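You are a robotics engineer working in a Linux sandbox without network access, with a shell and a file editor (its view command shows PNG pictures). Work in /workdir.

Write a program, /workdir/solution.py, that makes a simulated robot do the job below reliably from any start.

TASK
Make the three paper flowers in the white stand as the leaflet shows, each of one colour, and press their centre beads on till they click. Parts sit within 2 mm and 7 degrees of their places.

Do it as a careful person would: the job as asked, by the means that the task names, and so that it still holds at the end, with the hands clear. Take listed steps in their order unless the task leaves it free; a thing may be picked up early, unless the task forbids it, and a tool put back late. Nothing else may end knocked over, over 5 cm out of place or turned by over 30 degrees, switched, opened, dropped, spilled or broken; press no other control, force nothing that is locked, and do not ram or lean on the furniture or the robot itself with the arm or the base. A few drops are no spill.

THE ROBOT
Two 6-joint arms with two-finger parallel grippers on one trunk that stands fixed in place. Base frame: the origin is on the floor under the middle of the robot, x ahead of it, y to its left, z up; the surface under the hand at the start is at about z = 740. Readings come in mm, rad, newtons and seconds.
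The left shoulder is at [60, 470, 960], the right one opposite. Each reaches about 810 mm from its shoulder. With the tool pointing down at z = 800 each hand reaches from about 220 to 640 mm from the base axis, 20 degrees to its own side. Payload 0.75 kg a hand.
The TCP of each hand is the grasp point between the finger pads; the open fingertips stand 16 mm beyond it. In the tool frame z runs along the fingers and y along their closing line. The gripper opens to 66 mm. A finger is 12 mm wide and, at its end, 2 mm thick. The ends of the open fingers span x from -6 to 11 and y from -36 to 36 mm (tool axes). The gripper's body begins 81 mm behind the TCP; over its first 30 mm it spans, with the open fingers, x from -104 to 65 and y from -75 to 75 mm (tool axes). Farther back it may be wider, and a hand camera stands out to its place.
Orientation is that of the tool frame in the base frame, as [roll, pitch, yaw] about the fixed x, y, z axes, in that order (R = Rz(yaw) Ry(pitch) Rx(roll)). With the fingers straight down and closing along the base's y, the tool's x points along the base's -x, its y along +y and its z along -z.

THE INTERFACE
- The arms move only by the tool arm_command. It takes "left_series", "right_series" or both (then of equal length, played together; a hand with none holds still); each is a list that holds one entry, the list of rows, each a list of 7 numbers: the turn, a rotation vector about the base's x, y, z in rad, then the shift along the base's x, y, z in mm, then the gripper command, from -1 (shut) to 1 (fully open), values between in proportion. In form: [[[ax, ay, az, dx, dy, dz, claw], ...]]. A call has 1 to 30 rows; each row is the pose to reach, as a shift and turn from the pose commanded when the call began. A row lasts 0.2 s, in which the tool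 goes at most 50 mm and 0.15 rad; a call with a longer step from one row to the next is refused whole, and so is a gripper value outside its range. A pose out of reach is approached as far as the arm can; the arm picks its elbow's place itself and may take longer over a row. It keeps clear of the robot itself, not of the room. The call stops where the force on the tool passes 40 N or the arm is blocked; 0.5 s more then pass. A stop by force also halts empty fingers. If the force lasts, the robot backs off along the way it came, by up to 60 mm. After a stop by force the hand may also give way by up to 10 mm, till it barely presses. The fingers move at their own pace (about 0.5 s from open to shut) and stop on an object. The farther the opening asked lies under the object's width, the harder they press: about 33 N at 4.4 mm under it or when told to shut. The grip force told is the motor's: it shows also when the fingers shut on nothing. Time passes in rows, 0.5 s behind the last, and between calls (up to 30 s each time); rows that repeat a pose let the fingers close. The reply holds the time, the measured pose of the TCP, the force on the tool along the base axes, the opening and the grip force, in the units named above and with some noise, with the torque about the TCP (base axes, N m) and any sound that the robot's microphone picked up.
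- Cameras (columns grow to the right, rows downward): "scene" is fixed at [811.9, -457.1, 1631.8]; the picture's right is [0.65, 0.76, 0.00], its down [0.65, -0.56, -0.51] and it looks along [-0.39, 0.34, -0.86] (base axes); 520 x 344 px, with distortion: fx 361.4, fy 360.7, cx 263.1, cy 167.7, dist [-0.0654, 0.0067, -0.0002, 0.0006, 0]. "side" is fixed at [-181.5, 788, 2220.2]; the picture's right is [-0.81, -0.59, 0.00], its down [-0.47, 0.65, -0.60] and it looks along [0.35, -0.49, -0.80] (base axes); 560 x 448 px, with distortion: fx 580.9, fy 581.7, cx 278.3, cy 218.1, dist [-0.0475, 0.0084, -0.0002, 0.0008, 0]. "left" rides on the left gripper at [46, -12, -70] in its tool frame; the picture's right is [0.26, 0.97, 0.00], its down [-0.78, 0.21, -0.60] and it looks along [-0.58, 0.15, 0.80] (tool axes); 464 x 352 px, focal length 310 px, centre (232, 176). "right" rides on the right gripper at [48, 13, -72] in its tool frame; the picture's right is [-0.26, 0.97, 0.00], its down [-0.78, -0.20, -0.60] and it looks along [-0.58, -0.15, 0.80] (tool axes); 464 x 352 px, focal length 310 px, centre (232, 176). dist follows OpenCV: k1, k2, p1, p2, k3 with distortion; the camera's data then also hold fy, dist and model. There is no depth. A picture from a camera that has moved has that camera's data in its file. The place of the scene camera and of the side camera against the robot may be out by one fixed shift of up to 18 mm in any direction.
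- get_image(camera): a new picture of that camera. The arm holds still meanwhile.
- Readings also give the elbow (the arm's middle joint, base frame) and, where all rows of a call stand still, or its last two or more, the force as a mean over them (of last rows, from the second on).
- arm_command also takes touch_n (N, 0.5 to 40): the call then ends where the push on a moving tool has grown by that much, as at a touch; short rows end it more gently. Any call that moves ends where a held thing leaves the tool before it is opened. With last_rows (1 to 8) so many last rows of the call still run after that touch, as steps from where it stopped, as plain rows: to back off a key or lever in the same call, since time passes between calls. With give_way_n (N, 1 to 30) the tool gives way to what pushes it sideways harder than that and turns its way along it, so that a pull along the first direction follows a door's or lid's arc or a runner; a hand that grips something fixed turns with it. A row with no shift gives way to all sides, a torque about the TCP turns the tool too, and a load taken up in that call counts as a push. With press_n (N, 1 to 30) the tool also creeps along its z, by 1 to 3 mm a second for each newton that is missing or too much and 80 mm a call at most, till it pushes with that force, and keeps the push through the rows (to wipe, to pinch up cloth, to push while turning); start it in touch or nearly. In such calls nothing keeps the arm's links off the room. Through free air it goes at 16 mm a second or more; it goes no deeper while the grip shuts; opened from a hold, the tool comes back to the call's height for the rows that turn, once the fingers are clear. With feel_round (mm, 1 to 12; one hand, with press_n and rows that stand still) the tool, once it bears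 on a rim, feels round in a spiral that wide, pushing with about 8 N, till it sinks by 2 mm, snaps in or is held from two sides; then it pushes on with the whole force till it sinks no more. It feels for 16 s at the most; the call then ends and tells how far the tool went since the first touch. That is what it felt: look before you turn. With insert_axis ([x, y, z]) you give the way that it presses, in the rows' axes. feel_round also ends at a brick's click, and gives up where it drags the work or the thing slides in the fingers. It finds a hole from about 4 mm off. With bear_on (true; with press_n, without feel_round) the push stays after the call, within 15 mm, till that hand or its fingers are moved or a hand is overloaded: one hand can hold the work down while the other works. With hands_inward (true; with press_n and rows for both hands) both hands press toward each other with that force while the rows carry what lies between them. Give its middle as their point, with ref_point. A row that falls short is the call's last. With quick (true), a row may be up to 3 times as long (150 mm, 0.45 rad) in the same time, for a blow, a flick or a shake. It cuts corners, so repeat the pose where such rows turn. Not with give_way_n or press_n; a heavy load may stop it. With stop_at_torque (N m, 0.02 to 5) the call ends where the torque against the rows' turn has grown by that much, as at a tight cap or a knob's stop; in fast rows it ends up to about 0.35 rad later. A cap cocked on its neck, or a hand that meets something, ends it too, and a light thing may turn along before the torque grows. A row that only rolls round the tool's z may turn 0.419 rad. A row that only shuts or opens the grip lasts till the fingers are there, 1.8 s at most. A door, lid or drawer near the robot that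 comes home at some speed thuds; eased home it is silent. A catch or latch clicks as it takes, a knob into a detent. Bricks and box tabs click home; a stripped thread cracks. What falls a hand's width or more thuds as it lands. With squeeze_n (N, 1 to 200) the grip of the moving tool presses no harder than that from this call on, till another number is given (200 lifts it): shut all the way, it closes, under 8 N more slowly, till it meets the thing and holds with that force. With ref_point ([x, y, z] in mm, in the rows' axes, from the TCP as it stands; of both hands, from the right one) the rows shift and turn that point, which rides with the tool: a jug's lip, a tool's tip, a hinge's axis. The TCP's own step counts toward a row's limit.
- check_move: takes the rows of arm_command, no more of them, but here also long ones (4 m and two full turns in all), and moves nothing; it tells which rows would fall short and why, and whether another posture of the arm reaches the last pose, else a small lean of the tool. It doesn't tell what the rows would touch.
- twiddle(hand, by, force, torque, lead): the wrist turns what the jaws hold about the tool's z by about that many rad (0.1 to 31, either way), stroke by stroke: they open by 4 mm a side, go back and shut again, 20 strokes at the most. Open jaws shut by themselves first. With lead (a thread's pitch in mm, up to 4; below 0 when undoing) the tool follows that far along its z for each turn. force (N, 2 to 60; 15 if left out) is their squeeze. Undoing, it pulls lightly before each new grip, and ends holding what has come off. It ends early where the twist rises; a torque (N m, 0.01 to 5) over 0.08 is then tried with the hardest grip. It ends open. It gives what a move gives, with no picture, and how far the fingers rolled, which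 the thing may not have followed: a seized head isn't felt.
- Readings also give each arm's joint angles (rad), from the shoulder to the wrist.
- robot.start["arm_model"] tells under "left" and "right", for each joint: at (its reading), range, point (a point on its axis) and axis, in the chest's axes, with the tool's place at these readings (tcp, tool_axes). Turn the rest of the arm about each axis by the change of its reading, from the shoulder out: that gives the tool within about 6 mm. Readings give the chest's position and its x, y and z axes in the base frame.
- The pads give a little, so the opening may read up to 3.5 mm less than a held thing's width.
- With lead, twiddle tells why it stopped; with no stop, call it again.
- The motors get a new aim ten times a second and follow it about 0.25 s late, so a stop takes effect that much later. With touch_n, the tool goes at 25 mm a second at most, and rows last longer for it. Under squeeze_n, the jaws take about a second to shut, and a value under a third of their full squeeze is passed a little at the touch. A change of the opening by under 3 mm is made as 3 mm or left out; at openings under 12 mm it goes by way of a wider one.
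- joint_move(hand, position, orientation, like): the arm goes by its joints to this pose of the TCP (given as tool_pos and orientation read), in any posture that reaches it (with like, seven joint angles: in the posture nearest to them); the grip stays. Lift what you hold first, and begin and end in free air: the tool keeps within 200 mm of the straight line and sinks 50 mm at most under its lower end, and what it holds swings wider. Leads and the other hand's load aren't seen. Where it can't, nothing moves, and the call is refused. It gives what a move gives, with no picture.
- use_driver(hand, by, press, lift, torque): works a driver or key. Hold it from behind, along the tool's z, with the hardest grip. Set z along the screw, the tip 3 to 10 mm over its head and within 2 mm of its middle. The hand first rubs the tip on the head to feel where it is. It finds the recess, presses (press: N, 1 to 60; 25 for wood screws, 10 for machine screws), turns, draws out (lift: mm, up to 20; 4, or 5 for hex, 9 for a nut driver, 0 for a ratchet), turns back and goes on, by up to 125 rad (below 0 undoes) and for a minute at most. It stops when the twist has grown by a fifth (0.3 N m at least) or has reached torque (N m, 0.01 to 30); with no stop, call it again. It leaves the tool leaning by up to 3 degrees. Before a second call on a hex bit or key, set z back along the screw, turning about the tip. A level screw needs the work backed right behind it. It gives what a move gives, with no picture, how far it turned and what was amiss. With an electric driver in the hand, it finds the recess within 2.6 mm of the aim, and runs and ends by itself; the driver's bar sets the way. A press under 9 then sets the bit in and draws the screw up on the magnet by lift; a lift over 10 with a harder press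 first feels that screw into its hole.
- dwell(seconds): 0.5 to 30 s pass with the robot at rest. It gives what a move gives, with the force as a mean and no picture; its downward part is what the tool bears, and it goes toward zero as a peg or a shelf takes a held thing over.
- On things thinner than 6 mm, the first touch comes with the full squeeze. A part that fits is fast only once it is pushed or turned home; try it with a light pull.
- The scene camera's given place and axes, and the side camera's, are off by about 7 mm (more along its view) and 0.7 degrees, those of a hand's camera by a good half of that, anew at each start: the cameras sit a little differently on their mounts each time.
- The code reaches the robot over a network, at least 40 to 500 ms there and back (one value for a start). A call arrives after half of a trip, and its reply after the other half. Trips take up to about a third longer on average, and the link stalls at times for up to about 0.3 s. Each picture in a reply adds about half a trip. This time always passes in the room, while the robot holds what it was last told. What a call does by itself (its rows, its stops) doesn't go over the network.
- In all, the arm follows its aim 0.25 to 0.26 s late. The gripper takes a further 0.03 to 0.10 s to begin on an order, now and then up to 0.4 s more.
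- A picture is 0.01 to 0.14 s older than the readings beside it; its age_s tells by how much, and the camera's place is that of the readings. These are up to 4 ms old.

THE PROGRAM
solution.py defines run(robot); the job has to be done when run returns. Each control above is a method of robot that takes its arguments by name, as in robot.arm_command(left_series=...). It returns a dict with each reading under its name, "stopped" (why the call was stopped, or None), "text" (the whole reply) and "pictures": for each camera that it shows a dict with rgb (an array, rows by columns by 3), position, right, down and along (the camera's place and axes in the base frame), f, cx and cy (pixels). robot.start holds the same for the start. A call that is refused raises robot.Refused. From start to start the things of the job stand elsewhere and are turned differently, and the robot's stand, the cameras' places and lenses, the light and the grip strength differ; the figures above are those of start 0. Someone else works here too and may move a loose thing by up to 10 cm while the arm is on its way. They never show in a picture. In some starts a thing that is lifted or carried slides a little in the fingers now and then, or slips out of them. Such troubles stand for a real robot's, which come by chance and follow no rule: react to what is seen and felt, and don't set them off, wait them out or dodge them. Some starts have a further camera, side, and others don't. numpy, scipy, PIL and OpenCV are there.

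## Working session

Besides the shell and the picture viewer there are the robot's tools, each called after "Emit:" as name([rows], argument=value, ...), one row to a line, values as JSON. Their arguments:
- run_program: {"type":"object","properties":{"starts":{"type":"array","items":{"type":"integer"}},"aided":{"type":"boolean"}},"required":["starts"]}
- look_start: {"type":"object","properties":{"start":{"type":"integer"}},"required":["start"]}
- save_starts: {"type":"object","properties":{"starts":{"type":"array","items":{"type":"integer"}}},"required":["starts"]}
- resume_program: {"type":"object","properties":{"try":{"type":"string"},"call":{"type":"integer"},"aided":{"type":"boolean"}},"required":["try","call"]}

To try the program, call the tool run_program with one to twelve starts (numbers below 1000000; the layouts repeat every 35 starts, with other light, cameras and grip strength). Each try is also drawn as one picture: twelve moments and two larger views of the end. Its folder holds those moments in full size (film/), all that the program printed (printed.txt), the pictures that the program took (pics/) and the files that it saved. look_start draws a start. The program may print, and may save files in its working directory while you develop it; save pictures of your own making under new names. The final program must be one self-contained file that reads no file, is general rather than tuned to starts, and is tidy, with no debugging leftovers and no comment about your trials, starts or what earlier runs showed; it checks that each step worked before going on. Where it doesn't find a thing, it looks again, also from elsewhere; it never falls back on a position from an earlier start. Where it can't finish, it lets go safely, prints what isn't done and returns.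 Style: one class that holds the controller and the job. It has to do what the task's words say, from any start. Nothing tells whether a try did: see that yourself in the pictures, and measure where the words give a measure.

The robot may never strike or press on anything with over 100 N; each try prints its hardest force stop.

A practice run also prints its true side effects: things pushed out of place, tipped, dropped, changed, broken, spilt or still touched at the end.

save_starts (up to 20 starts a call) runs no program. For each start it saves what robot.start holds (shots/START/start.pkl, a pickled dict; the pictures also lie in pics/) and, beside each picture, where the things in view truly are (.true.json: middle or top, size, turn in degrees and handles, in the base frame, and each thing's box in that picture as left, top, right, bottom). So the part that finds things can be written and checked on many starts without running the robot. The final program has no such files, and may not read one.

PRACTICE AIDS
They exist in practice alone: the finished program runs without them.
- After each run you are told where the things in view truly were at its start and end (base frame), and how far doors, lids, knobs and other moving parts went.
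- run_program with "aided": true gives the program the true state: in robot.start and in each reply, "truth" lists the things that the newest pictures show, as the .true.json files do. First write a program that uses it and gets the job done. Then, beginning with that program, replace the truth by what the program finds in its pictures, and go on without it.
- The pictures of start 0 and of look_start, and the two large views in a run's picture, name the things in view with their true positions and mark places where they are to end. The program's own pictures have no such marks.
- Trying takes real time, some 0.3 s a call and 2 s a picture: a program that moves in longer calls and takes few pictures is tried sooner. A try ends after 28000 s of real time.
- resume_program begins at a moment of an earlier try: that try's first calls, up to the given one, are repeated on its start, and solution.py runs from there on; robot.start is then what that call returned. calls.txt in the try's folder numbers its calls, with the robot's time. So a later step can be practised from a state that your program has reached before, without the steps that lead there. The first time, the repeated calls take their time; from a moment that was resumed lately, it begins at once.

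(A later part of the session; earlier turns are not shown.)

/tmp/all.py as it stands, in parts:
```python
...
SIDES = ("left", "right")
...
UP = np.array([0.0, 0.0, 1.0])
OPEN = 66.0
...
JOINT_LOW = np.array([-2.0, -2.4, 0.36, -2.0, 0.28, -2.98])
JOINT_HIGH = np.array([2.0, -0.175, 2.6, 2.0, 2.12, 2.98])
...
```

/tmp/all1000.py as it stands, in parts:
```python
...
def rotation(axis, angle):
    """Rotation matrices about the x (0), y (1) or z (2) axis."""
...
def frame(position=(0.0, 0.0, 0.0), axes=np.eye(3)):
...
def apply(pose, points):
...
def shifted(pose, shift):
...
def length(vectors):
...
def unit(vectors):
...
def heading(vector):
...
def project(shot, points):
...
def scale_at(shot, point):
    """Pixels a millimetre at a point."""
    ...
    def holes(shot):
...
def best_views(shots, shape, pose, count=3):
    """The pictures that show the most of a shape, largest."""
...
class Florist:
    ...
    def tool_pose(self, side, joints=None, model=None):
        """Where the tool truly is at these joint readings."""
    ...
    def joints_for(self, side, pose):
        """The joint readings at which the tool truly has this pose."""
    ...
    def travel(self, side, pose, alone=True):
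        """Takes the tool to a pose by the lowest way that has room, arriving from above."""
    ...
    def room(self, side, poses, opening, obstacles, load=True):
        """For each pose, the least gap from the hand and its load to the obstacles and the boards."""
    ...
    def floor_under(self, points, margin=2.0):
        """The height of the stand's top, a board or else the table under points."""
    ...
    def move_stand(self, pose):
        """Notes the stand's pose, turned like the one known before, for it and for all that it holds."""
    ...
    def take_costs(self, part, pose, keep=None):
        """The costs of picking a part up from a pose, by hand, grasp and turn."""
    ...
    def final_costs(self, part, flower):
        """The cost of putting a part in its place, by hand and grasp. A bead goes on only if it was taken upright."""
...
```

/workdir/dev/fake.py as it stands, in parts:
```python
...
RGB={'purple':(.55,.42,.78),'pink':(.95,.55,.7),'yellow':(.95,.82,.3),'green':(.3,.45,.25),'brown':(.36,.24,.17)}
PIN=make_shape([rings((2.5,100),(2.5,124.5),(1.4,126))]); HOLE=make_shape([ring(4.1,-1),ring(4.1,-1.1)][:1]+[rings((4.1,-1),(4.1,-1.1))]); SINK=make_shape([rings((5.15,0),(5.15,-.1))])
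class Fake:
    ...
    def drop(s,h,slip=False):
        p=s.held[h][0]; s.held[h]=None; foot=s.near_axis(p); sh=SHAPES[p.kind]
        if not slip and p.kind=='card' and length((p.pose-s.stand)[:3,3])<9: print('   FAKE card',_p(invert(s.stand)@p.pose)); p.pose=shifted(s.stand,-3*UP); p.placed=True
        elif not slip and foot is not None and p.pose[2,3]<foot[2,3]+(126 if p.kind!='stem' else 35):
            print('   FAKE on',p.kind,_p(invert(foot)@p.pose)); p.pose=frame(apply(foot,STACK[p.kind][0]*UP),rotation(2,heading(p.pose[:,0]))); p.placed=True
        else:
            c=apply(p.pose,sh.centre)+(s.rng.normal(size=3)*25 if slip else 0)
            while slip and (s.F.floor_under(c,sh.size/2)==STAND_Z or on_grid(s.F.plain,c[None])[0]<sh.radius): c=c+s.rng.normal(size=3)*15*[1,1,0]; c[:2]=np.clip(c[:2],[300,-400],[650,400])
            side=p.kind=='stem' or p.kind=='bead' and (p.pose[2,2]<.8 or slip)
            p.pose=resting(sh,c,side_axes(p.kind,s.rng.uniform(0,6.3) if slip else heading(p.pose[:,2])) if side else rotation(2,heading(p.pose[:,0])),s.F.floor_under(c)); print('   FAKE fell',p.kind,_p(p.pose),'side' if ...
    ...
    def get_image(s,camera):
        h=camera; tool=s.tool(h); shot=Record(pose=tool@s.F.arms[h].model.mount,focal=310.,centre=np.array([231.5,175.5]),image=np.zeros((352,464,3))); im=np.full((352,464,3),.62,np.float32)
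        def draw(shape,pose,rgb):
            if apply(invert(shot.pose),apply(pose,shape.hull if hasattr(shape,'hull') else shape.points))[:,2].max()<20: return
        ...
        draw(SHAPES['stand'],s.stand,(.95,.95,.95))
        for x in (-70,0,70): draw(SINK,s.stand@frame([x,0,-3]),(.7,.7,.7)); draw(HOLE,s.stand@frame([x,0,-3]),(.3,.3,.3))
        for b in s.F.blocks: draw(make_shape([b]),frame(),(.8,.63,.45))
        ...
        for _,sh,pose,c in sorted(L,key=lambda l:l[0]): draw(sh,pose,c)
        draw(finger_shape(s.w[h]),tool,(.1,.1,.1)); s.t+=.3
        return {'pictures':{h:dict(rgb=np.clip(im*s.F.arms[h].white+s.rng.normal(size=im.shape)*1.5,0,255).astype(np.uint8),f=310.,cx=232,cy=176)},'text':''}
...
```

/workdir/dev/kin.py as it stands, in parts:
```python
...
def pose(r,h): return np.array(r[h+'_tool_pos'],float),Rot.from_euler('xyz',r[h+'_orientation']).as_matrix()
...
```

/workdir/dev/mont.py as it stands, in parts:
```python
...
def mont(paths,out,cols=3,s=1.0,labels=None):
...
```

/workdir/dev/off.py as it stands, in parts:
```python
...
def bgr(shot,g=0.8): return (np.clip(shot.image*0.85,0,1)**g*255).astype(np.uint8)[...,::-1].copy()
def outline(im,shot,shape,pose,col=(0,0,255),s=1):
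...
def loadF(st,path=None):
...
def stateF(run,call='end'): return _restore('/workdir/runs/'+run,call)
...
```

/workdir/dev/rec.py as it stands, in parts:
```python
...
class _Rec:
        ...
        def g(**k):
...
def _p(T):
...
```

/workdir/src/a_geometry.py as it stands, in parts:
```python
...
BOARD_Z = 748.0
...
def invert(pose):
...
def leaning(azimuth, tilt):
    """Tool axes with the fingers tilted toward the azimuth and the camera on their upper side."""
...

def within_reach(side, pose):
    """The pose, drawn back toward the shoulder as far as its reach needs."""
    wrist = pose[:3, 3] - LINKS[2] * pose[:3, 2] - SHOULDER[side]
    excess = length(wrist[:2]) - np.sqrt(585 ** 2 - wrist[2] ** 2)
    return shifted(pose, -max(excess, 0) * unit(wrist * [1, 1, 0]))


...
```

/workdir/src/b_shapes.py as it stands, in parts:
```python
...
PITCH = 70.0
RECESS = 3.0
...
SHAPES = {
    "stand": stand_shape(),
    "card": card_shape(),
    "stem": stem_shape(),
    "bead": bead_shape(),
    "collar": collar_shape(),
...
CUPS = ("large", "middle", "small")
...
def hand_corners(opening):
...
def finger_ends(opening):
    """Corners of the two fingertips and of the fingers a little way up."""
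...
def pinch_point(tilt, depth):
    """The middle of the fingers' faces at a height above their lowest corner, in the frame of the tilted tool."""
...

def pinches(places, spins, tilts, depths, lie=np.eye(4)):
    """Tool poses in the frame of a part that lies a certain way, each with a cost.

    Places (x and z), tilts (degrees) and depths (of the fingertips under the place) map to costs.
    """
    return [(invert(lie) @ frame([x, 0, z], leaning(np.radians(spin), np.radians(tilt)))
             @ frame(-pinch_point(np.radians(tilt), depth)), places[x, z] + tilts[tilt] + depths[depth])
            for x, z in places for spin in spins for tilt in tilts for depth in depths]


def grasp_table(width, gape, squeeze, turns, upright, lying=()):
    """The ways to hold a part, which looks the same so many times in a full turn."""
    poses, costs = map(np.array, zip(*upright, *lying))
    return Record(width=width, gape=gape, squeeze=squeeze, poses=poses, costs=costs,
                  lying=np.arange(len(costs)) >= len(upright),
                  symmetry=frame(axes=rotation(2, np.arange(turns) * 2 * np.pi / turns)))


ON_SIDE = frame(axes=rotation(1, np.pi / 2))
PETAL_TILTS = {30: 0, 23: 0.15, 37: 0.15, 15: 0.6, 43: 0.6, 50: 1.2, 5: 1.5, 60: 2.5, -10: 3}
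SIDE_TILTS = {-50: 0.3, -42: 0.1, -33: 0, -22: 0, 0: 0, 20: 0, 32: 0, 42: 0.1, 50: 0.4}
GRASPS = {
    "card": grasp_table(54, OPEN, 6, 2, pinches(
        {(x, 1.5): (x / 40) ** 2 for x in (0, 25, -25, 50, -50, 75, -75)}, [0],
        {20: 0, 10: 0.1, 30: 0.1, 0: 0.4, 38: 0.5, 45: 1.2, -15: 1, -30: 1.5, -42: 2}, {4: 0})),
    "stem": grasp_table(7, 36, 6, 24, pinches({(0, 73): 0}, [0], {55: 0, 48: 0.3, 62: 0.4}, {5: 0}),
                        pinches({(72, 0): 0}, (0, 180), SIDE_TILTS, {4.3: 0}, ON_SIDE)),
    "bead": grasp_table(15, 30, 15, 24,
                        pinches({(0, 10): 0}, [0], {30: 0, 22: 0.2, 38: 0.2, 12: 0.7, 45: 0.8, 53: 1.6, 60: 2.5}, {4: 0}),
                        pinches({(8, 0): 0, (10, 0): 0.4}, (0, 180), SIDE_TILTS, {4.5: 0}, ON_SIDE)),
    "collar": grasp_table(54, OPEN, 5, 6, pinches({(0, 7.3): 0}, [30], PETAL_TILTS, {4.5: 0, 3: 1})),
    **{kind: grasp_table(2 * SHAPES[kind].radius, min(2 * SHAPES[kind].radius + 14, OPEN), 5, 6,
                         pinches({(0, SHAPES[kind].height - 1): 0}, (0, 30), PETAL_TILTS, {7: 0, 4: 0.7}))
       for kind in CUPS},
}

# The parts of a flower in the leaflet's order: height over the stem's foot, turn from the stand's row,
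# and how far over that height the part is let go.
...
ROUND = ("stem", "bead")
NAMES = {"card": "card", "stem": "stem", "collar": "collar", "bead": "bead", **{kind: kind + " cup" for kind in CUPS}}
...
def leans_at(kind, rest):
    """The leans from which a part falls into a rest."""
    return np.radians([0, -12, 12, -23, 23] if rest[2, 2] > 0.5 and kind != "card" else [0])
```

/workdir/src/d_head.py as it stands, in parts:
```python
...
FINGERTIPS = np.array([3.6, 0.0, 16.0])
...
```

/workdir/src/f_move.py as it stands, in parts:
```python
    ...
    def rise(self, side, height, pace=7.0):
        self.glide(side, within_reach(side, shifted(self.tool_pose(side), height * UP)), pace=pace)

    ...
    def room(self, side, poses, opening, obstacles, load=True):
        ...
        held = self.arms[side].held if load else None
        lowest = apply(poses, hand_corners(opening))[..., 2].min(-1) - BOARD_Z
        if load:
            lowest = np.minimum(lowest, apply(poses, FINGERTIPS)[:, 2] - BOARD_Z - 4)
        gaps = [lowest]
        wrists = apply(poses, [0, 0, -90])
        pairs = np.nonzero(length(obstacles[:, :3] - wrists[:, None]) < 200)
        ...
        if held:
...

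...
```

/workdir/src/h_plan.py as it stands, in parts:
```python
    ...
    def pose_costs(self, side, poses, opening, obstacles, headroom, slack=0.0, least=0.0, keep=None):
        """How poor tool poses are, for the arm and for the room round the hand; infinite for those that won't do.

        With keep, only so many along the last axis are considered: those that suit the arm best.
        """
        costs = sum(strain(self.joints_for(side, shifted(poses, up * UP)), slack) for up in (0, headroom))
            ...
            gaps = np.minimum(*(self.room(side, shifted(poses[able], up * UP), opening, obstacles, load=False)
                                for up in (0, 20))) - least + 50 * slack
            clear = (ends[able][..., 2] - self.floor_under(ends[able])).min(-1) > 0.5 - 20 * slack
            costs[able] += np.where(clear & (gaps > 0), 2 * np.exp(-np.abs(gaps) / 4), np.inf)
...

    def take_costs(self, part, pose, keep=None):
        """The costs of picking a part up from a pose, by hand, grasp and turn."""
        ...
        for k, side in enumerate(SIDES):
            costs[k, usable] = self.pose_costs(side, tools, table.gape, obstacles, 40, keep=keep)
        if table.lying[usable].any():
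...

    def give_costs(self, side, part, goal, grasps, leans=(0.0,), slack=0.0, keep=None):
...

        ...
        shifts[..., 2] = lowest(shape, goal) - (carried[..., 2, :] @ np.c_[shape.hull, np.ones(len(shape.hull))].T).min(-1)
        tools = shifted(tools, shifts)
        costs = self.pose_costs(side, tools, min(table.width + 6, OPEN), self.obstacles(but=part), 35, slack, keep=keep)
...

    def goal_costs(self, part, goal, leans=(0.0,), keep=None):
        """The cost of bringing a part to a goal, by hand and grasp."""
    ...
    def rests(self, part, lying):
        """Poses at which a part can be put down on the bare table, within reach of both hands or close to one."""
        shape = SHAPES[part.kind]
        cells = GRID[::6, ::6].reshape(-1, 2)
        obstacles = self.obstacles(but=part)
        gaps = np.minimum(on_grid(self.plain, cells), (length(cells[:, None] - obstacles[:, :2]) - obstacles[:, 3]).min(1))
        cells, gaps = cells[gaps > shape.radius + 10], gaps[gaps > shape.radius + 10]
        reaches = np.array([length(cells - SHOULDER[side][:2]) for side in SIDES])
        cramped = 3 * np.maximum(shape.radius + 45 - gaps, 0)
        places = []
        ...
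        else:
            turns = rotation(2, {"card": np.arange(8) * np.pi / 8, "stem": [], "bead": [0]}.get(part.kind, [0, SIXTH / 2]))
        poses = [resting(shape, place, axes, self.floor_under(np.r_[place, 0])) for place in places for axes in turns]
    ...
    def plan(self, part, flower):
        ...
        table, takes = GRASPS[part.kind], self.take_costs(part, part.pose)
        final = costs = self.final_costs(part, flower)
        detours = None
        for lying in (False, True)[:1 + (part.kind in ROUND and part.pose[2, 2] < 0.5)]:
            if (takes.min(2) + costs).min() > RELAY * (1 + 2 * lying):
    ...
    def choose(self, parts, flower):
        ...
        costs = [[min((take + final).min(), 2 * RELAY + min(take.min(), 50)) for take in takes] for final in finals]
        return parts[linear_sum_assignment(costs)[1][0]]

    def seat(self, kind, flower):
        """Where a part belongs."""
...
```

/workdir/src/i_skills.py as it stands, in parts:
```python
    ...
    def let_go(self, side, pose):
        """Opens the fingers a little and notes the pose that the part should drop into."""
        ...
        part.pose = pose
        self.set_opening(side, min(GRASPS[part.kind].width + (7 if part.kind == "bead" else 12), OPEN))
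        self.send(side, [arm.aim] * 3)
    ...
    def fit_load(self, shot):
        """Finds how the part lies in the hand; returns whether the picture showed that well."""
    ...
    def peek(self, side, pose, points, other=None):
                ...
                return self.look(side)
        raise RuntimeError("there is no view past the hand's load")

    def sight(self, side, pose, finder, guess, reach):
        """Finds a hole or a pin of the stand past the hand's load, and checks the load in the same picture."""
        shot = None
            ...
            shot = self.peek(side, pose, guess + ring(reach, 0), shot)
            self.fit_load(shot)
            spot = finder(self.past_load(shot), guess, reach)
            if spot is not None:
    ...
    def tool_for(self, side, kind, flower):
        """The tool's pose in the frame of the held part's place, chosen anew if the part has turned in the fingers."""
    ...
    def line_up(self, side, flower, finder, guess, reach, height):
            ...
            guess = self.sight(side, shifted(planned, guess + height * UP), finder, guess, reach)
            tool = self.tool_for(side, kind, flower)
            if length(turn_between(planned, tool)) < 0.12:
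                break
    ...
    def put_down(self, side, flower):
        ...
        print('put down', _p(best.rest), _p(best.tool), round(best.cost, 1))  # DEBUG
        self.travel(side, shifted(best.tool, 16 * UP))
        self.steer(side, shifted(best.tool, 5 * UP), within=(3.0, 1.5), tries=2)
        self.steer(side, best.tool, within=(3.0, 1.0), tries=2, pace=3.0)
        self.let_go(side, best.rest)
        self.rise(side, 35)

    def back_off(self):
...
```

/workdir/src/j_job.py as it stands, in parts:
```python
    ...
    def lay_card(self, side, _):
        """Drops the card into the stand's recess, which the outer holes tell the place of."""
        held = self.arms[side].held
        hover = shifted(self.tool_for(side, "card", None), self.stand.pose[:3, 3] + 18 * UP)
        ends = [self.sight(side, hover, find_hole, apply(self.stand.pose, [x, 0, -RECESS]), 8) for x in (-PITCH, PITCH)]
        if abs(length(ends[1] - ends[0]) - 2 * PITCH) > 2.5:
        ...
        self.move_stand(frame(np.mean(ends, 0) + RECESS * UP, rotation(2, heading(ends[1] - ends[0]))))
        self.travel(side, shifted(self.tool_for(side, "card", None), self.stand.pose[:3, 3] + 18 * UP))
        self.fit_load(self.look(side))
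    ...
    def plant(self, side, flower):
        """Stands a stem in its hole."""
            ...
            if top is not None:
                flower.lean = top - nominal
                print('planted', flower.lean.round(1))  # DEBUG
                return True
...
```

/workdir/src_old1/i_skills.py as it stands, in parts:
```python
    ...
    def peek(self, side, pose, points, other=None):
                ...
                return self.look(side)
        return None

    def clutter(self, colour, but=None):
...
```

```bash
cd /workdir && python3 - <<'EOF'
p='/workdir/src/h_plan.py'; s=open(p).read()
a=s.index('        tools = shifted(tools, shifts)'); b=s.index('    def goal_costs(')
s=s[:a]+'''        tools, opening, obstacles = shifted(tools, shifts), min(table.width + 6, OPEN), self.obstacles(but=part)
        ends = apply(tools, finger_ends(opening))
        lifts = np.maximum((self.floor_under(ends) + 1 - ends[..., 2]).max(-1), 0)
        tools = shifted(tools, lifts[..., None] * UP)
        if part.kind == "bead":
            obstacles = obstacles[length(obstacles[:, :2] - goal[:2, 3]) > SHAPES["small"].radius + 3]
        costs = self.pose_costs(side, tools, opening, obstacles, 35, slack, keep=keep)
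        return tools, costs + lifts / 2 + np.tile((leans / 0.25) ** 2, len(table.symmetry))

'''+s[b:]
s=s.replace('''        """Poses at which a part can be put down on the bare table, within reach of both hands or close to one."""
        shape = SHAPES[part.kind]
''','''        """Poses at which a part can be put down on the bare table, within reach of both hands or close to one.

        A stem stands only in a free hole.
        """
        shape = SHAPES[part.kind]
        if part.kind == "stem" and not lying:
            return [self.seat("stem", flower) for flower in self.flowers if "stem" not in flower.parts]
''').replace('''{"card": np.arange(8) * np.pi / 8, "stem": [], "bead": [0]}''','''{"card": np.arange(8) * np.pi / 8, "bead": [0]}''')
s=s.replace('''if rest[2, 2] > 0.5 and kind != "card"''','''if rest[2, 2] > 0.5 and kind not in ("card", "stem")''')
open(p,'w').write(s)
p='/workdir/src/b_shapes.py'; s=open(p).read()
s=s.replace('''if rest[2, 2] > 0.5 and kind != "card"''','''if rest[2, 2] > 0.5 and kind not in ("card", "stem")''')
s=s.replace("45: 0.8, 53: 1.6, 60: 2.5}, {4: 0})","45: 0.8, 53: 2.0}, {4: 0})")
open(p,'w').write(s)
p='/workdir/src/i_skills.py'; s=open(p).read()
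s=s.replace('''        self.travel(side, shifted(best.tool, 16 * UP))
''','''        for each in self.flowers:
            if np.allclose(best.rest, self.seat("stem", each)):
                return self.plant(side, each)
        self.travel(side, shifted(best.tool, 16 * UP))
''').replace('(7 if part.kind == "bead" else 12)','(5 if part.kind == "bead" else 12)')
s=s.replace('''        self.let_go(side, best.rest)
''','''        self.let_go(side, best.rest)
        part.sure = part.kind not in ROUND
''')
open(p,'w').write(s)
p='/workdir/src/j_job.py'; s=open(p).read()
s=s.replace('''                flower.lean = top - nominal
                print('planted\'''','''                flower.lean, part.sure = top - nominal, True
                print('planted\'''')
open(p,'w').write(s)
EOF
sed -i 's/(.7,.7,.7)); draw(HOLE/(.8,.8,.8)); draw(HOLE/; s/\[x,0,-3\]),(.3,.3,.3))/[x,0,-3]),(.15,.15,.15))/; s/make_shape(\[rings((5.15,0),(5.15,-.1))\])/make_shape([rings((4.9,0),(4.9,-.1))])/' dev/fake.py
sed -i "s/        draw(finger_shape(s.w\[h\]),tool,(.1,.1,.1)); s.t+=.3/        draw(finger_shape(s.w[h]),tool,(.1,.1,.1)); s.t+=.3\n        if s.held[h] and s.held[h][0].kind=='stem': draw(make_shape([rings((6,98),(7,100))]),s.held[h][0].pose,RGB['green']); draw(PIN,s.held[h][0].pose,(.9,.78,.58))/" dev/fake.py
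sed -i "s/p.pose=frame(apply(foot,STACK\[p.kind\]\[0\]\*UP),rotation(2,heading(p.pose\[:,0\]))); p.placed=True/p.pose=frame(apply(foot,STACK[p.kind][0]*UP),rotation(2,heading(p.pose[:,0]))); p.placed=p.kind!='stem'/" dev/fake.py
(timeout 570 python3 dev/fake.py 18 0 0 & timeout 570 python3 dev/fake.py 26 0 0; wait); grep -h "FAKE [^o]\|Trouble\|^plan.*relay\|^put\|Error\|line " runs/fake18/trace.txt runs/fake26/trace.txt | cut -c1-150 | head -70
```

```text
Trouble: no grasp is found for a green card.
Trouble: no grasp is found for a green card.
Trouble: no grasp is found for a green card.
Trouble: no grasp is found for a green card.
Trouble: no grasp is found for a green card.
Trouble: no grasp is found for a green card.
calls 56 pics 14 clock 111.80000000000062 real s 25 cpu 25
Not done: the card.
placed 0
The three flowers are made.
calls 564 pics 133 clock 965.7000000000419 real s 49 cpu 49
placed 16
Trouble: there is no view past the hand's load.
Trouble: there is no view past the hand's load.
put down [320.0, 112.0, 740.0] tilt 0.0 az 0 yaw 90.0 [320.1, 108.6, 758.7] tilt 42.3 az 90 yaw -89.9 52.1
   FAKE fell card [320.2, 112.7, 740.0] tilt 0.0 az 0 yaw -90.0 
Trouble: no grasp is found for a green card.
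Trouble: no grasp is found for a green card.
Trouble: no grasp is found for a green card.
Trouble: no grasp is found for a green card.
Trouble: no grasp is found for a green card.
Trouble: no grasp is found for a green card.
Trouble: no grasp is found for a green card.
   FAKE card [0.3, -0.1, 5.2] tilt 0.4 az 62 yaw -179.6
plan collar right cost 6.0 take 0.4 grasp 2 relay
put down [452.0, -20.0, 740.0] tilt 0.0 az 0 yaw 30.0 [444.3, -19.9, 759.3] tilt 23.2 az -0 yaw -0.2 5.6
   FAKE fell collar [452.0, -20.2, 740.0] tilt 0.0 az 0 yaw -149.8 
plan bead right cost 10.5 take 1.1 grasp 20 relay
put down [308.0, -32.0, 740.0] tilt 0.0 az 0 yaw 0.0 [301.0, -28.6, 762.4] tilt 47.3 az -30 yaw 150.0 9.4
   FAKE fell bead [308.0, -32.1, 740.0] tilt 0.0 az 0 yaw -29.6 
plan bead right cost 13.7 take 0.2 grasp 18 relay
put down [353.2, -20.0, 747.5] tilt 90.0 az 180 yaw 180.0 [346.2, -23.4, 761.7] tilt 26.0 az 147 yaw 5.8 13.5
   FAKE fell bead [353.3, -20.0, 747.5] tilt 90.0 az 179 yaw 179.5 side
plan bead left cost 8.3 take 0.5 grasp 7 relay
put down [308.0, 4.0, 740.0] tilt 0.0 az 0 yaw 0.0 [296.3, 0.7, 757.1] tilt 36.2 az 15 yaw 15.0 7.0
   FAKE fell bead [308.1, 4.2, 740.0] tilt 0.0 az 0 yaw 15.0 
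```

```bash
cd /workdir && python3 - <<'EOF'
p='/workdir/src/i_skills.py'; s=open(p).read()
s=s.replace('''        raise RuntimeError("there is no view past the hand's load")
''','''        return None
''')
s=s.replace('''        """Finds a hole or a pin of the stand past the hand's load, and checks the load in the same picture."""''','''        """Finds a hole or a pin past the hand's load, and checks the load too; None if there is no view of it."""''')
s=s.replace('''            self.fit_load(shot)
            spot = finder''','''            if shot is None:
                return None
            self.fit_load(shot)
            spot = finder''')
s=s.replace('''            tool = self.tool_for(side, kind, flower)
            if length''','''            if guess is None:
                raise RuntimeError(f"there is no view past the {NAMES[kind]}")
            tool = self.tool_for(side, kind, flower)
            if length''')
open(p,'w').write(s)
p='/workdir/src/j_job.py'; s=open(p).read()
a=s.index('        ends = [self.sight'); b=s.index('        self.travel(side, shifted(self.tool_for(side, "card", None), self.stand.pose[:3, 3] + 18 * UP))')
s=s[:a]+'''        holes = {}
        for x in (-PITCH, PITCH, 0.0):
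            hole = self.sight(side, hover, find_hole, apply(self.stand.pose, [x, 0, -RECESS]), 8) if len(holes) < 2 else None
            if hole is not None:
                holes[x] = hole
        if len(holes) < 2:
            raise RuntimeError("there is no view past the card")
        low, high = sorted(holes)
        along = holes[high] - holes[low]
        if abs(length(along) - (high - low)) > 2.5:
            self.stand.sure = False
            raise RuntimeError("the stand's holes don't agree")
        middle = (holes[low] + holes[high] - (low + high) * unit(along)) / 2
        self.move_stand(frame(middle + RECESS * UP, rotation(2, heading(along))))
'''+s[b:]
s=s.replace("which the outer holes tell the place of","which two of its holes tell the place of")
open(p,'w').write(s)
p='/workdir/src/b_shapes.py'; s=open(p).read()
s=s.replace("-42: 2}, {4: 0})),","-42: 2}, {4: 0, 0.8: 4})),")
open(p,'w').write(s)
EOF
(timeout 570 python3 dev/fake.py 18 0 0 & timeout 570 python3 dev/fake.py 8 1 0.01; wait); grep -h "FAKE [^o]\|Trouble\|^plan.*relay\|^put\|Error\|line \|^A " runs/fake18/trace.txt runs/fake8/trace.txt | cut -c1-130 | head -90
```

```text
Trouble: no grasp is found for a green collar.
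Trouble: no grasp is found for a green collar.
Trouble: no grasp is found for a green collar.
Trouble: no grasp is found for a green collar.
Trouble: no grasp is found for a green collar.
Trouble: no grasp is found for a green collar.
calls 124 pics 38 clock 184.1999999999992 real s 25 cpu 25
Not done: the collar of the pink flower.
placed 1
The three flowers are made.
calls 575 pics 135 clock 956.3000000000384 real s 45 cpu 45
placed 16
   FAKE card [0.1, -0.8, 3.6] tilt 0.2 az -158 yaw -179.9
plan stem right cost 6.5 take 0.4 grasp 0 relay
put down [449.4, 29.6, 748.0] tilt 0.0 az 0 yaw 46.8 [450.7, 25.0, 827.5] tilt 54.8 az 107 yaw 106.8 6.1
plan collar right cost 6.4 take 0.8 grasp 0 relay
put down [320.0, 112.0, 740.0] tilt 0.0 az 0 yaw 0.0 [312.9, 108.4, 758.6] tilt 29.9 az 30 yaw 29.6 5.5
   FAKE fell collar [319.8, 111.8, 740.0] tilt 0.0 az 0 yaw -0.2 
plan collar right cost 5.9 take 0.4 grasp 2 relay
put down [320.0, 112.0, 740.0] tilt 0.0 az 0 yaw 0.0 [320.1, 103.9, 759.4] tilt 22.9 az 89 yaw 89.4 5.5
   FAKE fell collar [320.2, 111.6, 740.0] tilt 0.0 az 0 yaw 60.0 
plan bead right cost 13.5 take 0.9 grasp 9 relay
put down [411.4, -396.0, 747.5] tilt 90.0 az -60 yaw -60.0 [418.7, -402.0, 762.3] tilt 26.4 az 153 yaw -66.0 12.6
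   FAKE fell bead [410.9, -396.1, 747.5] tilt 90.0 az -60 yaw -59.9 side
plan bead right cost 7.6 take 0.3 grasp 7 relay
put down [308.0, -32.0, 740.0] tilt 0.0 az 0 yaw 0.0 [318.7, -38.2, 757.3] tilt 36.1 az 150 yaw 150.0 7.0
   FAKE fell bead [307.8, -32.2, 740.0] tilt 0.0 az 0 yaw 149.9 
   FAKE card [0.3, -0.1, 3.8] tilt 0.2 az -44 yaw -180.0
Trouble: no grasp is found for a green collar.
Trouble: no grasp is found for a green collar.
Trouble: no grasp is found for a green collar.
Trouble: no grasp is found for a green collar.
Trouble: no grasp is found for a green collar.
Trouble: no grasp is found for a green collar.
Trouble: no grasp is found for a green collar.
Trouble: no grasp is found for a green collar.
Trouble: no grasp is found for a green collar.
```

```bash
cd /workdir && grep -v "pic \|^Not" runs/fake8/trace.txt | tail -12 | cut -c1-170; cat > dev/t31.py <<'EOF'
exec(open('/workdir/dev/off.py').read())
import io,contextlib
for st in (0,1,3,5,8,13,14,18,26,33):
    F=loadF(st,f'states/H{st}.pkl'); o=[]
    for P in F.parts:
        t=F.take_costs(P,P.pose).min()
        if t>1.5: o.append('%s %s %.1f (%s)'%(P.kind,P.colour,t,_p(P.pose)))
    print(st,o)
EOF
python3 dev/t31.py;  python3 - <<'EOF'
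exec(open('/workdir/dev/off.py').read())
F=stateF('fake8')
for P in F.parts[4:7]:
    t=F.take_costs(P,P.pose); print(_p(P.pose),P.sure,t.min(2)); 
for f in F.flowers: print(F.final_costs(P,f))
EOF
```

```text
loose green [ 634. -304.] collar 0.002
== call 112 t 165 collar pink
Trouble: no grasp is found for a green collar.
== call 113 t 167 collar pink
loose green [ 634. -304.] collar 0.001
== call 117 t 171 collar pink
Trouble: no grasp is found for a green collar.
== call 118 t 174 collar pink
loose green [ 634. -304.] collar 0.001
== call 122 t 178 collar pink
Trouble: no grasp is found for a green collar.
calls 124 pics 38 clock 184.1999999999992 real s 25 cpu 25
0 []
1 []
3 []
5 ['collar green 1.6 ([581.0, -182.4, 748.8] tilt 28.8 az -0 yaw 7.3)', 'large yellow 1.5 ([737.6, 283.2, 740.0] tilt 0.0 az 0 yaw 3.2)']
8 ['collar green inf ([633.3, -304.0, 745.3] tilt 26.7 az -1 yaw 45.0)', 'small pink inf ([632.3, 156.8, 747.8] tilt 50.6 az -0 yaw 37.2)', 'bead brown inf ([622.9, -368.2, 755.5] tilt 90.0 az -145 yaw -145.3)']
13 ['middle yellow inf ([580.0, 9.5, 740.0] tilt 0.0 az 0 yaw 27.0)']
14 []
18 ['collar green 2.0 ([680.3, -200.3, 740.0] tilt 0.0 az 0 yaw 14.8)']
26 []
33 []
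[514.8, -261.4, 748.0] tilt 0.0 az 0 yaw 14.9 True [[ inf  inf  inf  inf  inf  inf  inf  inf  inf  inf  inf  inf  inf  inf  inf  inf  inf  inf]
 [0.17 1.16 0.27 1.27 1.33 2.26 0.69 1.69 1.94 2.86  inf  inf 1.57 2.57  inf  inf 3.08 4.08]]
[374.8, -139.2, 740.0] tilt 0.0 az 0 yaw 24.7 True [[ inf  inf  inf  inf  inf  inf  inf  inf  inf 6.29  inf  inf  inf  inf  inf  inf  inf  inf]
 [0.39 1.38 0.45 1.45 0.58 1.52 0.8  1.8   inf 3.34  inf  inf 1.56 2.56  inf  inf 3.1  4.1 ]]
[632.8, -304.1, 745.3] tilt 26.7 az -1 yaw 45.0 False [[inf inf inf inf inf inf inf inf inf inf inf inf inf inf inf inf inf inf]
 [inf inf inf inf inf inf inf inf inf inf inf inf inf inf inf inf inf inf]]
[[0.5  0.51 1.02 1.03 0.45 0.45 2.61 2.58 1.06 1.05  inf  inf  inf  inf 1.9  1.81  inf  inf]
 [ inf  inf  inf  inf 1.82 1.5   inf  inf  inf  inf  inf  inf  inf  inf  inf  inf  inf  inf]]
[[ inf  inf  inf  inf  inf  inf  inf  inf  inf  inf  inf  inf  inf  inf  inf  inf  inf  inf]
 [0.17 0.17 0.11 0.11 0.29 0.28 0.09 0.09 0.43 0.43 0.64 0.64 0.18 0.19 1.06 1.08 0.13 0.13]]
[[ inf  inf  inf  inf  inf  inf  inf  inf  inf  inf  inf  inf  inf  inf 2.04 1.76  inf  inf]
 [0.16 0.16 0.25 0.26 0.22 0.21  inf  inf 0.31 0.29 0.48 0.46  inf  inf 1.   0.85  inf  inf]]
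```

```bash
cd /workdir && cat > dev/t32.py <<'EOF'
exec(open('/workdir/dev/off.py').read())
ims=[]
for st,idx in ((8,None),(13,None)):
    F=loadF(st,f'states/H{st}.pkl')
    for P in F.parts:
        if F.take_costs(P,P.pose).min()<9: continue
        sh=SHAPES[P.kind]; c=apply(P.pose,sh.centre)
        for s in best_views(F.overview,sh,P.pose,2):
            k=6/scale_at(s,c); px=project(s,c); im=cv2.resize(bgr(s),None,fx=k,fy=k,interpolation=cv2.INTER_CUBIC); outline(im,s,sh,P.pose,s=k)
            for b in F.boards: cv2.polylines(im,[(project(s,apply(b,[[140,125,748],[140,-125,748],[-140,-125,748],[-140,125,748]]))*k).astype(np.int32)],True,(255,0,0))
            ims.append(cv2.getRectSubPix(im,(640,560),tuple(px*k)))
mont(ims,'view/a.png',4,.6)
EOF
python3 dev/t32.py
```

```text
(no output)
```

View /workdir/view/a.png

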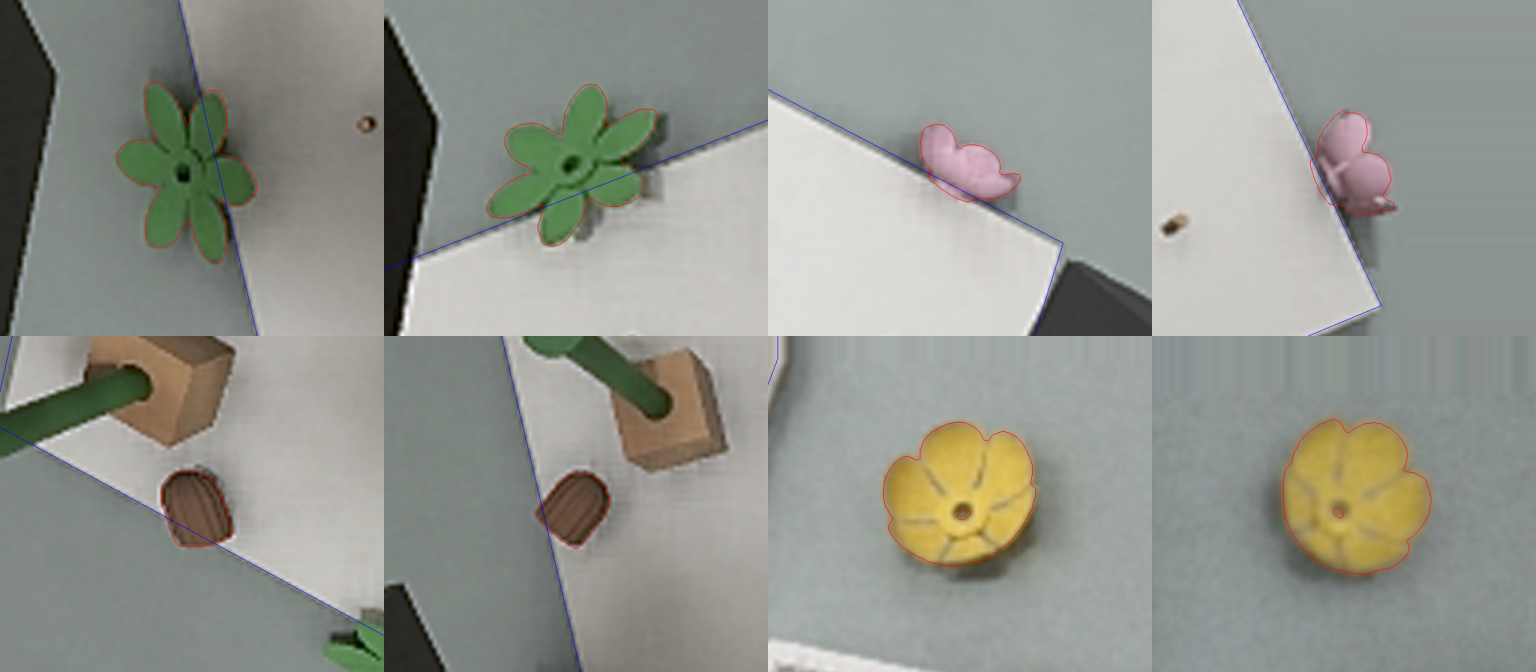

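```bash
cd /workdir && python3 - <<'EOF'
p='/workdir/src/b_shapes.py'; s=open(p).read()
a=s.index('def pinches('); b=s.index('def grasp_table(')
s=s[:a]+'''def pinches(places, spins, tilts, depths, lie=np.eye(4)):
    """Tool poses in the frame of a part that lies a certain way, each with a cost.

    Places (x and z), spins and tilts (degrees), and depths (of the fingertips under the place) map to costs.
    """
    return [(invert(lie) @ frame([x, 0, z], leaning(np.radians(spin), np.radians(tilt)))
             @ frame(-pinch_point(np.radians(tilt), depth)), places[x, z] + spins[spin] + tilts[tilt] + depths[depth])
            for x, z in places for spin in spins for tilt in tilts for depth in depths]


def petal_pinches(height, spins, depths):
    """Grasps across a cup or collar: the usual ones, and some with the very fingertips for a part that leans."""
    tilts = {30: 0, 23: 0.15, 34: 0.1, 38: 0.25, 15: 0.6, 43: 0.6, 50: 1.2, 5: 1.5, 60: 2.5, -10: 3}
    return pinches({(0, height): 0}, spins, tilts, depths) + [
        (frame(height * UP, leaning(np.radians(spin), np.radians(tilt))) @ frame([-3.6, 0, -11.5]), spins[spin] + 2 + abs(tilt - 40) / 30)
        for spin in spins for tilt in (-40, -25, 45, 55, 65, 75, 85, 95)]


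'''+s[b:]
a=s.index('PETAL_TILTS ='); b=s.index('# The parts of a flower')
s=s[:a]+'''SIDE_TILTS = {-50: 0.3, -42: 0.1, -33: 0, -22: 0, 0: 0, 20: 0, 32: 0, 42: 0.1, 50: 0.4}
GRASPS = {
    "card": grasp_table(54, OPEN, 6, 2, pinches(
        {(x, 1.5): (x / 40) ** 2 for x in (0, 25, -25, 50, -50, 75, -75)}, {0: 0},
        {20: 0, 10: 0.1, 30: 0.1, 0: 0.4, 38: 0.5, 45: 1.2, -15: 1, -30: 1.5, -42: 2}, {4: 0, 0.8: 4})),
    "stem": grasp_table(7, 36, 6, 24, pinches({(0, 73): 0}, {0: 0}, {55: 0, 48: 0.3, 62: 0.4}, {5: 0}),
                        pinches({(72, 0): 0}, {0: 0, 180: 0}, SIDE_TILTS, {4.3: 0}, ON_SIDE)),
    "bead": grasp_table(15, 30, 15, 24,
                        pinches({(0, 10): 0}, {0: 0}, {30: 0, 22: 0.2, 38: 0.2, 12: 0.7, 45: 0.8, 53: 2.0}, {4: 0}),
                        pinches({(8, 0): 0, (10, 0): 0.4}, {0: 0, 180: 0}, SIDE_TILTS, {4.5: 0}, ON_SIDE)),
    "collar": grasp_table(54, OPEN, 5, 6, petal_pinches(7.3, {30: 0}, {4.5: 0, 3: 1})),
    **{kind: grasp_table(2 * SHAPES[kind].radius, min(2 * SHAPES[kind].radius + 14, OPEN), 5, 6,
                         petal_pinches(SHAPES[kind].height - 1, {30: 0, 0: 0.1, 15: 1, 45: 1}, {7: 0, 4: 0.7}))
       for kind in CUPS},
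}

'''+s[b:]
s=s.replace('''np.radians([0, -12, 12, -23, 23] if rest[2, 2] > 0.5 and kind not in ("card", "stem") else [0])''','''np.radians([0] if rest[2, 2] < 0.5 or kind in ("card", "stem") else [0, -12, 12, -23, 23] + [-38, 38] * (kind != "bead"))''')
open(p,'w').write(s)
p='/workdir/src/a_geometry.py'; s=open(p).read()
s=s.replace("def within_reach(side, pose):","def within_reach(side, pose, reach=585.0):").replace("np.sqrt(585 ** 2","np.sqrt(reach ** 2")
s=s.replace('"""The pose, drawn back toward the shoulder as far as its reach needs."""','"""The pose, drawn back toward the shoulder till the wrist is within a reach of it."""')
open(p,'w').write(s)
p='/workdir/src/f_move.py'; s=open(p).read()
s=s.replace("within_reach(side, shifted(self.tool_pose(side), height * UP))","within_reach(side, shifted(self.tool_pose(side), height * UP), 602)")
s=s.replace('''        lowest = apply(poses, hand_corners(opening))[..., 2].min(-1) - BOARD_Z
        if load:
            lowest = np.minimum(lowest, apply(poses, FINGERTIPS)[:, 2] - BOARD_Z - 4)
        gaps = [lowest]
''','''        corners = apply(poses, hand_corners(opening))
        gaps = [(corners[..., 2] - (BOARD_Z if load else np.minimum(self.floor_under(corners, 40), BOARD_Z))).min(-1)]
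        if load:
            gaps.append(apply(poses, FINGERTIPS)[:, 2] - BOARD_Z - 4)
''')
open(p,'w').write(s)
p='/workdir/src/h_plan.py'; s=open(p).read()
s=s.replace("- least + 50 * slack","- least").replace("> 0.5 - 20 * slack","> 0.5 + min(least, 0)")
s=s.replace("With keep, only so many","Slack widens the joints' ranges, and least is the gap that the hand needs. With keep, only so many")
s=s.replace(" along the last axis are considered: those"," poses\n        along the last axis are considered: those")
s=s.replace("def take_costs(self, part, pose, keep=None):","def take_costs(self, part, pose, slack=0.0, keep=None):").replace("obstacles, 40, keep=keep)","obstacles, 40, slack, -10 * slack, keep)")
s=s.replace("obstacles, 35, slack, keep=keep)","obstacles, 35, slack, -40 * slack, keep)")
s=s.replace('''        final = costs = self.final_costs(part, flower)
        detours = None
''','''        if takes.min() == np.inf:
            takes = self.take_costs(part, part.pose, slack=0.12)
        final = costs = self.final_costs(part, flower)
        detours = None
''')
s=s.replace("        return parts[linear_sum_assignment(costs)[1][0]]","        return parts[linear_sum_assignment(costs * np.linspace(1.2, 1, len(parts))[:, None])[1][0]]")
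open(p,'w').write(s)
EOF
python3 dev/t31.py; (timeout 570 python3 dev/fake.py 13 0 0 & timeout 570 python3 dev/fake.py 8 1 0.01; wait); grep -h "FAKE [^o]\|Trouble\|^plan.*relay\|^put\|Error\|line \|^A " runs/fake13/trace.txt runs/fake8/trace.txt | cut -c1-130 | head -90
```

```text
0 []
1 []
3 []
5 ['large yellow 1.6 ([737.6, 283.2, 740.0] tilt 0.0 az 0 yaw 3.2)']
8 ['collar green 5.1 ([633.3, -304.0, 745.3] tilt 26.7 az -1 yaw 45.0)', 'small pink 3.6 ([632.3, 156.8, 747.8] tilt 50.6 az -0 yaw 37.2)', 'bead brown inf ([622.9, -368.2, 755.5] tilt 90.0 az -145 yaw -145.3)']
13 ['middle yellow inf ([580.0, 9.5, 740.0] tilt 0.0 az 0 yaw 27.0)']
14 []
18 ['collar green 2.2 ([680.3, -200.3, 740.0] tilt 0.0 az 0 yaw 14.8)']
26 []
33 []
Trouble: the right arm stopped (the held thing left the tool).
A bead has left the hand.
The three flowers are made.
calls 564 pics 134 clock 974.4000000000411 real s 53 cpu 52
placed 16
Trouble: no grasp is found for a yellow middle cup.
Trouble: no grasp is found for a yellow middle cup.
Trouble: no grasp is found for a yellow middle cup.
Trouble: no grasp is found for a yellow middle cup.
Trouble: no grasp is found for a yellow middle cup.
Trouble: no grasp is found for a yellow middle cup.
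calls 335 pics 80 clock 571.399999999997 real s 158 cpu 157
Not done: the middle cup of the yellow flower.
placed 9
   FAKE card [-0.2, 0.1, 3.9] tilt 0.1 az 14 yaw 179.8
plan middle left cost 6.7 take 0.2 grasp 0 relay
put down [320.0, -80.0, 740.0] tilt 0.0 az 0 yaw 30.0 [323.1, -74.4, 761.2] tilt 30.1 az -119 yaw -119.4 6.5
   FAKE fell middle [319.9, -79.8, 740.0] tilt 0.0 az 0 yaw -149.9 
Trouble: no grasp is found for a yellow middle cup.
Trouble: no grasp is found for a yellow middle cup.
Trouble: no grasp is found for a yellow middle cup.
Trouble: no grasp is found for a yellow middle cup.
Trouble: no grasp is found for a yellow middle cup.
Trouble: no grasp is found for a yellow middle cup.
Trouble: no grasp is found for a yellow middle cup.
Trouble: no grasp is found for a yellow middle cup.
Trouble: no grasp is found for a yellow middle cup.
   FAKE card [0.3, -0.1, 3.8] tilt 0.2 az -44 yaw -180.0
plan bead right cost 8.4 take 1.1 grasp 6 relay
put down [428.0, 40.0, 740.0] tilt 0.0 az 0 yaw 0.0 [416.0, 36.7, 754.2] tilt 40.0 az 15 yaw 15.0 6.7
   FAKE fell bead [427.8, 39.8, 740.0] tilt 0.0 az 0 yaw 15.0 
plan bead right cost 9.2 take 0.3 grasp 20 relay
put down [320.0, -164.0, 740.0] tilt 0.0 az 0 yaw 0.0 [316.0, -157.2, 762.4] tilt 47.4 az -60 yaw 120.0 8.9
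   FAKE fell bead [303.1, -138.3, 747.5] tilt 90.0 az 39 yaw 38.6 side
Trouble: the right arm stopped (the held thing left the tool).
A bead has left the hand.
plan bead right cost 9.6 take 0.7 grasp 20 relay
put down [320.0, -164.0, 740.0] tilt 0.0 az 0 yaw 0.0 [316.2, -156.8, 762.6] tilt 47.5 az -60 yaw 120.0 8.9
   FAKE fell bead [320.2, -163.9, 740.0] tilt 0.0 az 0 yaw -59.5 
plan bead right cost 9.0 take 0.1 grasp 20 relay
put down [320.0, -164.0, 740.0] tilt 0.0 az 0 yaw 0.0 [316.1, -157.3, 762.4] tilt 46.8 az -60 yaw 120.0 8.9
   FAKE fell bead [320.1, -164.2, 740.0] tilt 0.0 az 0 yaw -59.8 
```

```bash
cd /workdir && cat > dev/t33.py <<'EOF'
exec(open('/workdir/dev/off.py').read())
for F in (loadF(13,'states/H13.pkl'),stateF('fake13')):
  P=[p for p in F.parts if p.kind=='middle' and p.colour=='yellow'][0]; G=GRASPS[P.kind]; O=F.obstacles(P)
  for h in SIDES:
    T=(P.pose@G.symmetry@G.poses[:,None]).reshape(-1,4,4); q=F.joints_for(h,T); sp=np.minimum(q-JOINT_LOW,JOINT_HIGH-q); ok=sp.min(1)>-.3
    T,sp=T[ok],sp[ok]; g=F.room(h,T,G.gape,O,load=False); sc=np.minimum(sp.min(1)*40,g)
    for k in np.argsort(-sc)[:6]: print(h,_p(T[k]),'spare %.2f joint %d gap %.1f'%(sp[k].min(),sp[k].argmin(),g[k]),'fl %.1f'%(apply(T[k],finger_ends(G.gape))[:,2].min()-740))
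EOF
python3 dev/t33.py
```

```text
left [578.3, 17.5, 760.7] tilt 43.0 az -78 yaw -78.0 spare -0.01 joint 1 gap -1.3 fl 8.0
left [578.5, 16.2, 757.7] tilt 43.0 az -78 yaw -78.0 spare -0.02 joint 1 gap -1.3 fl 5.0
left [573.3, 13.8, 762.6] tilt 30.0 az -33 yaw -33.0 spare 0.03 joint 1 gap -1.3 fl 8.0
left [572.4, 11.9, 762.6] tilt 30.0 az -18 yaw -18.0 spare -0.04 joint 1 gap 3.3 fl 8.0
left [579.0, 14.0, 763.1] tilt 40.0 az -78 yaw 102.0 spare -0.04 joint 1 gap -1.3 fl 5.3
left [578.3, 17.5, 761.5] tilt 38.0 az -78 yaw -78.0 spare -0.04 joint 1 gap -1.3 fl 8.0
right [576.2, 3.6, 759.0] tilt 34.0 az 57 yaw 57.0 spare -0.06 joint 1 gap -4.5 fl 5.0
right [575.6, 2.7, 762.0] tilt 34.0 az 57 yaw 57.0 spare -0.04 joint 1 gap -4.5 fl 8.0
right [576.1, 3.5, 758.5] tilt 38.0 az 57 yaw 57.0 spare 0.00 joint 1 gap -4.5 fl 5.0
right [575.5, 2.6, 761.5] tilt 38.0 az 57 yaw 57.0 spare 0.02 joint 1 gap -4.5 fl 8.0
right [575.5, 2.6, 760.7] tilt 43.0 az 57 yaw 57.0 spare 0.06 joint 1 gap -4.5 fl 8.0
right [576.2, 3.7, 757.7] tilt 43.0 az 57 yaw 57.0 spare 0.04 joint 1 gap -4.5 fl 5.0
left [578.7, 17.7, 761.5] tilt 38.0 az -78 yaw -77.9 spare -0.04 joint 1 gap -2.0 fl 8.0
left [578.6, 17.7, 760.7] tilt 43.0 az -78 yaw -77.9 spare -0.01 joint 1 gap -2.2 fl 8.0
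left [579.4, 14.2, 763.1] tilt 40.0 az -78 yaw 102.1 spare -0.04 joint 1 gap -2.2 fl 5.3
left [578.9, 16.4, 757.7] tilt 43.0 az -78 yaw -77.9 spare -0.02 joint 1 gap -2.2 fl 5.0
left [578.9, 16.6, 758.5] tilt 38.0 az -78 yaw -77.9 spare -0.06 joint 1 gap -2.2 fl 5.0
left [578.1, 20.1, 757.6] tilt 45.0 az -78 yaw -77.9 spare 0.00 joint 1 gap -3.1 fl 5.3
right [579.0, 5.3, 763.1] tilt 40.0 az 72 yaw -107.9 spare -0.10 joint 1 gap -4.5 fl 5.3
right [577.8, 1.9, 760.7] tilt 43.0 az 72 yaw 72.1 spare -0.04 joint 1 gap -4.5 fl 8.0
right [578.3, 3.1, 757.7] tilt 43.0 az 72 yaw 72.1 spare -0.06 joint 1 gap -4.5 fl 5.0
right [577.1, -0.5, 757.6] tilt 45.0 az 72 yaw 72.1 spare -0.02 joint 1 gap -4.5 fl 5.3
right [577.9, 1.9, 761.5] tilt 38.0 az 72 yaw 72.1 spare -0.11 joint 1 gap -4.5 fl 8.0
right [578.2, 3.0, 758.5] tilt 38.0 az 72 yaw 72.1 spare -0.13 joint 1 gap -4.5 fl 5.0
```

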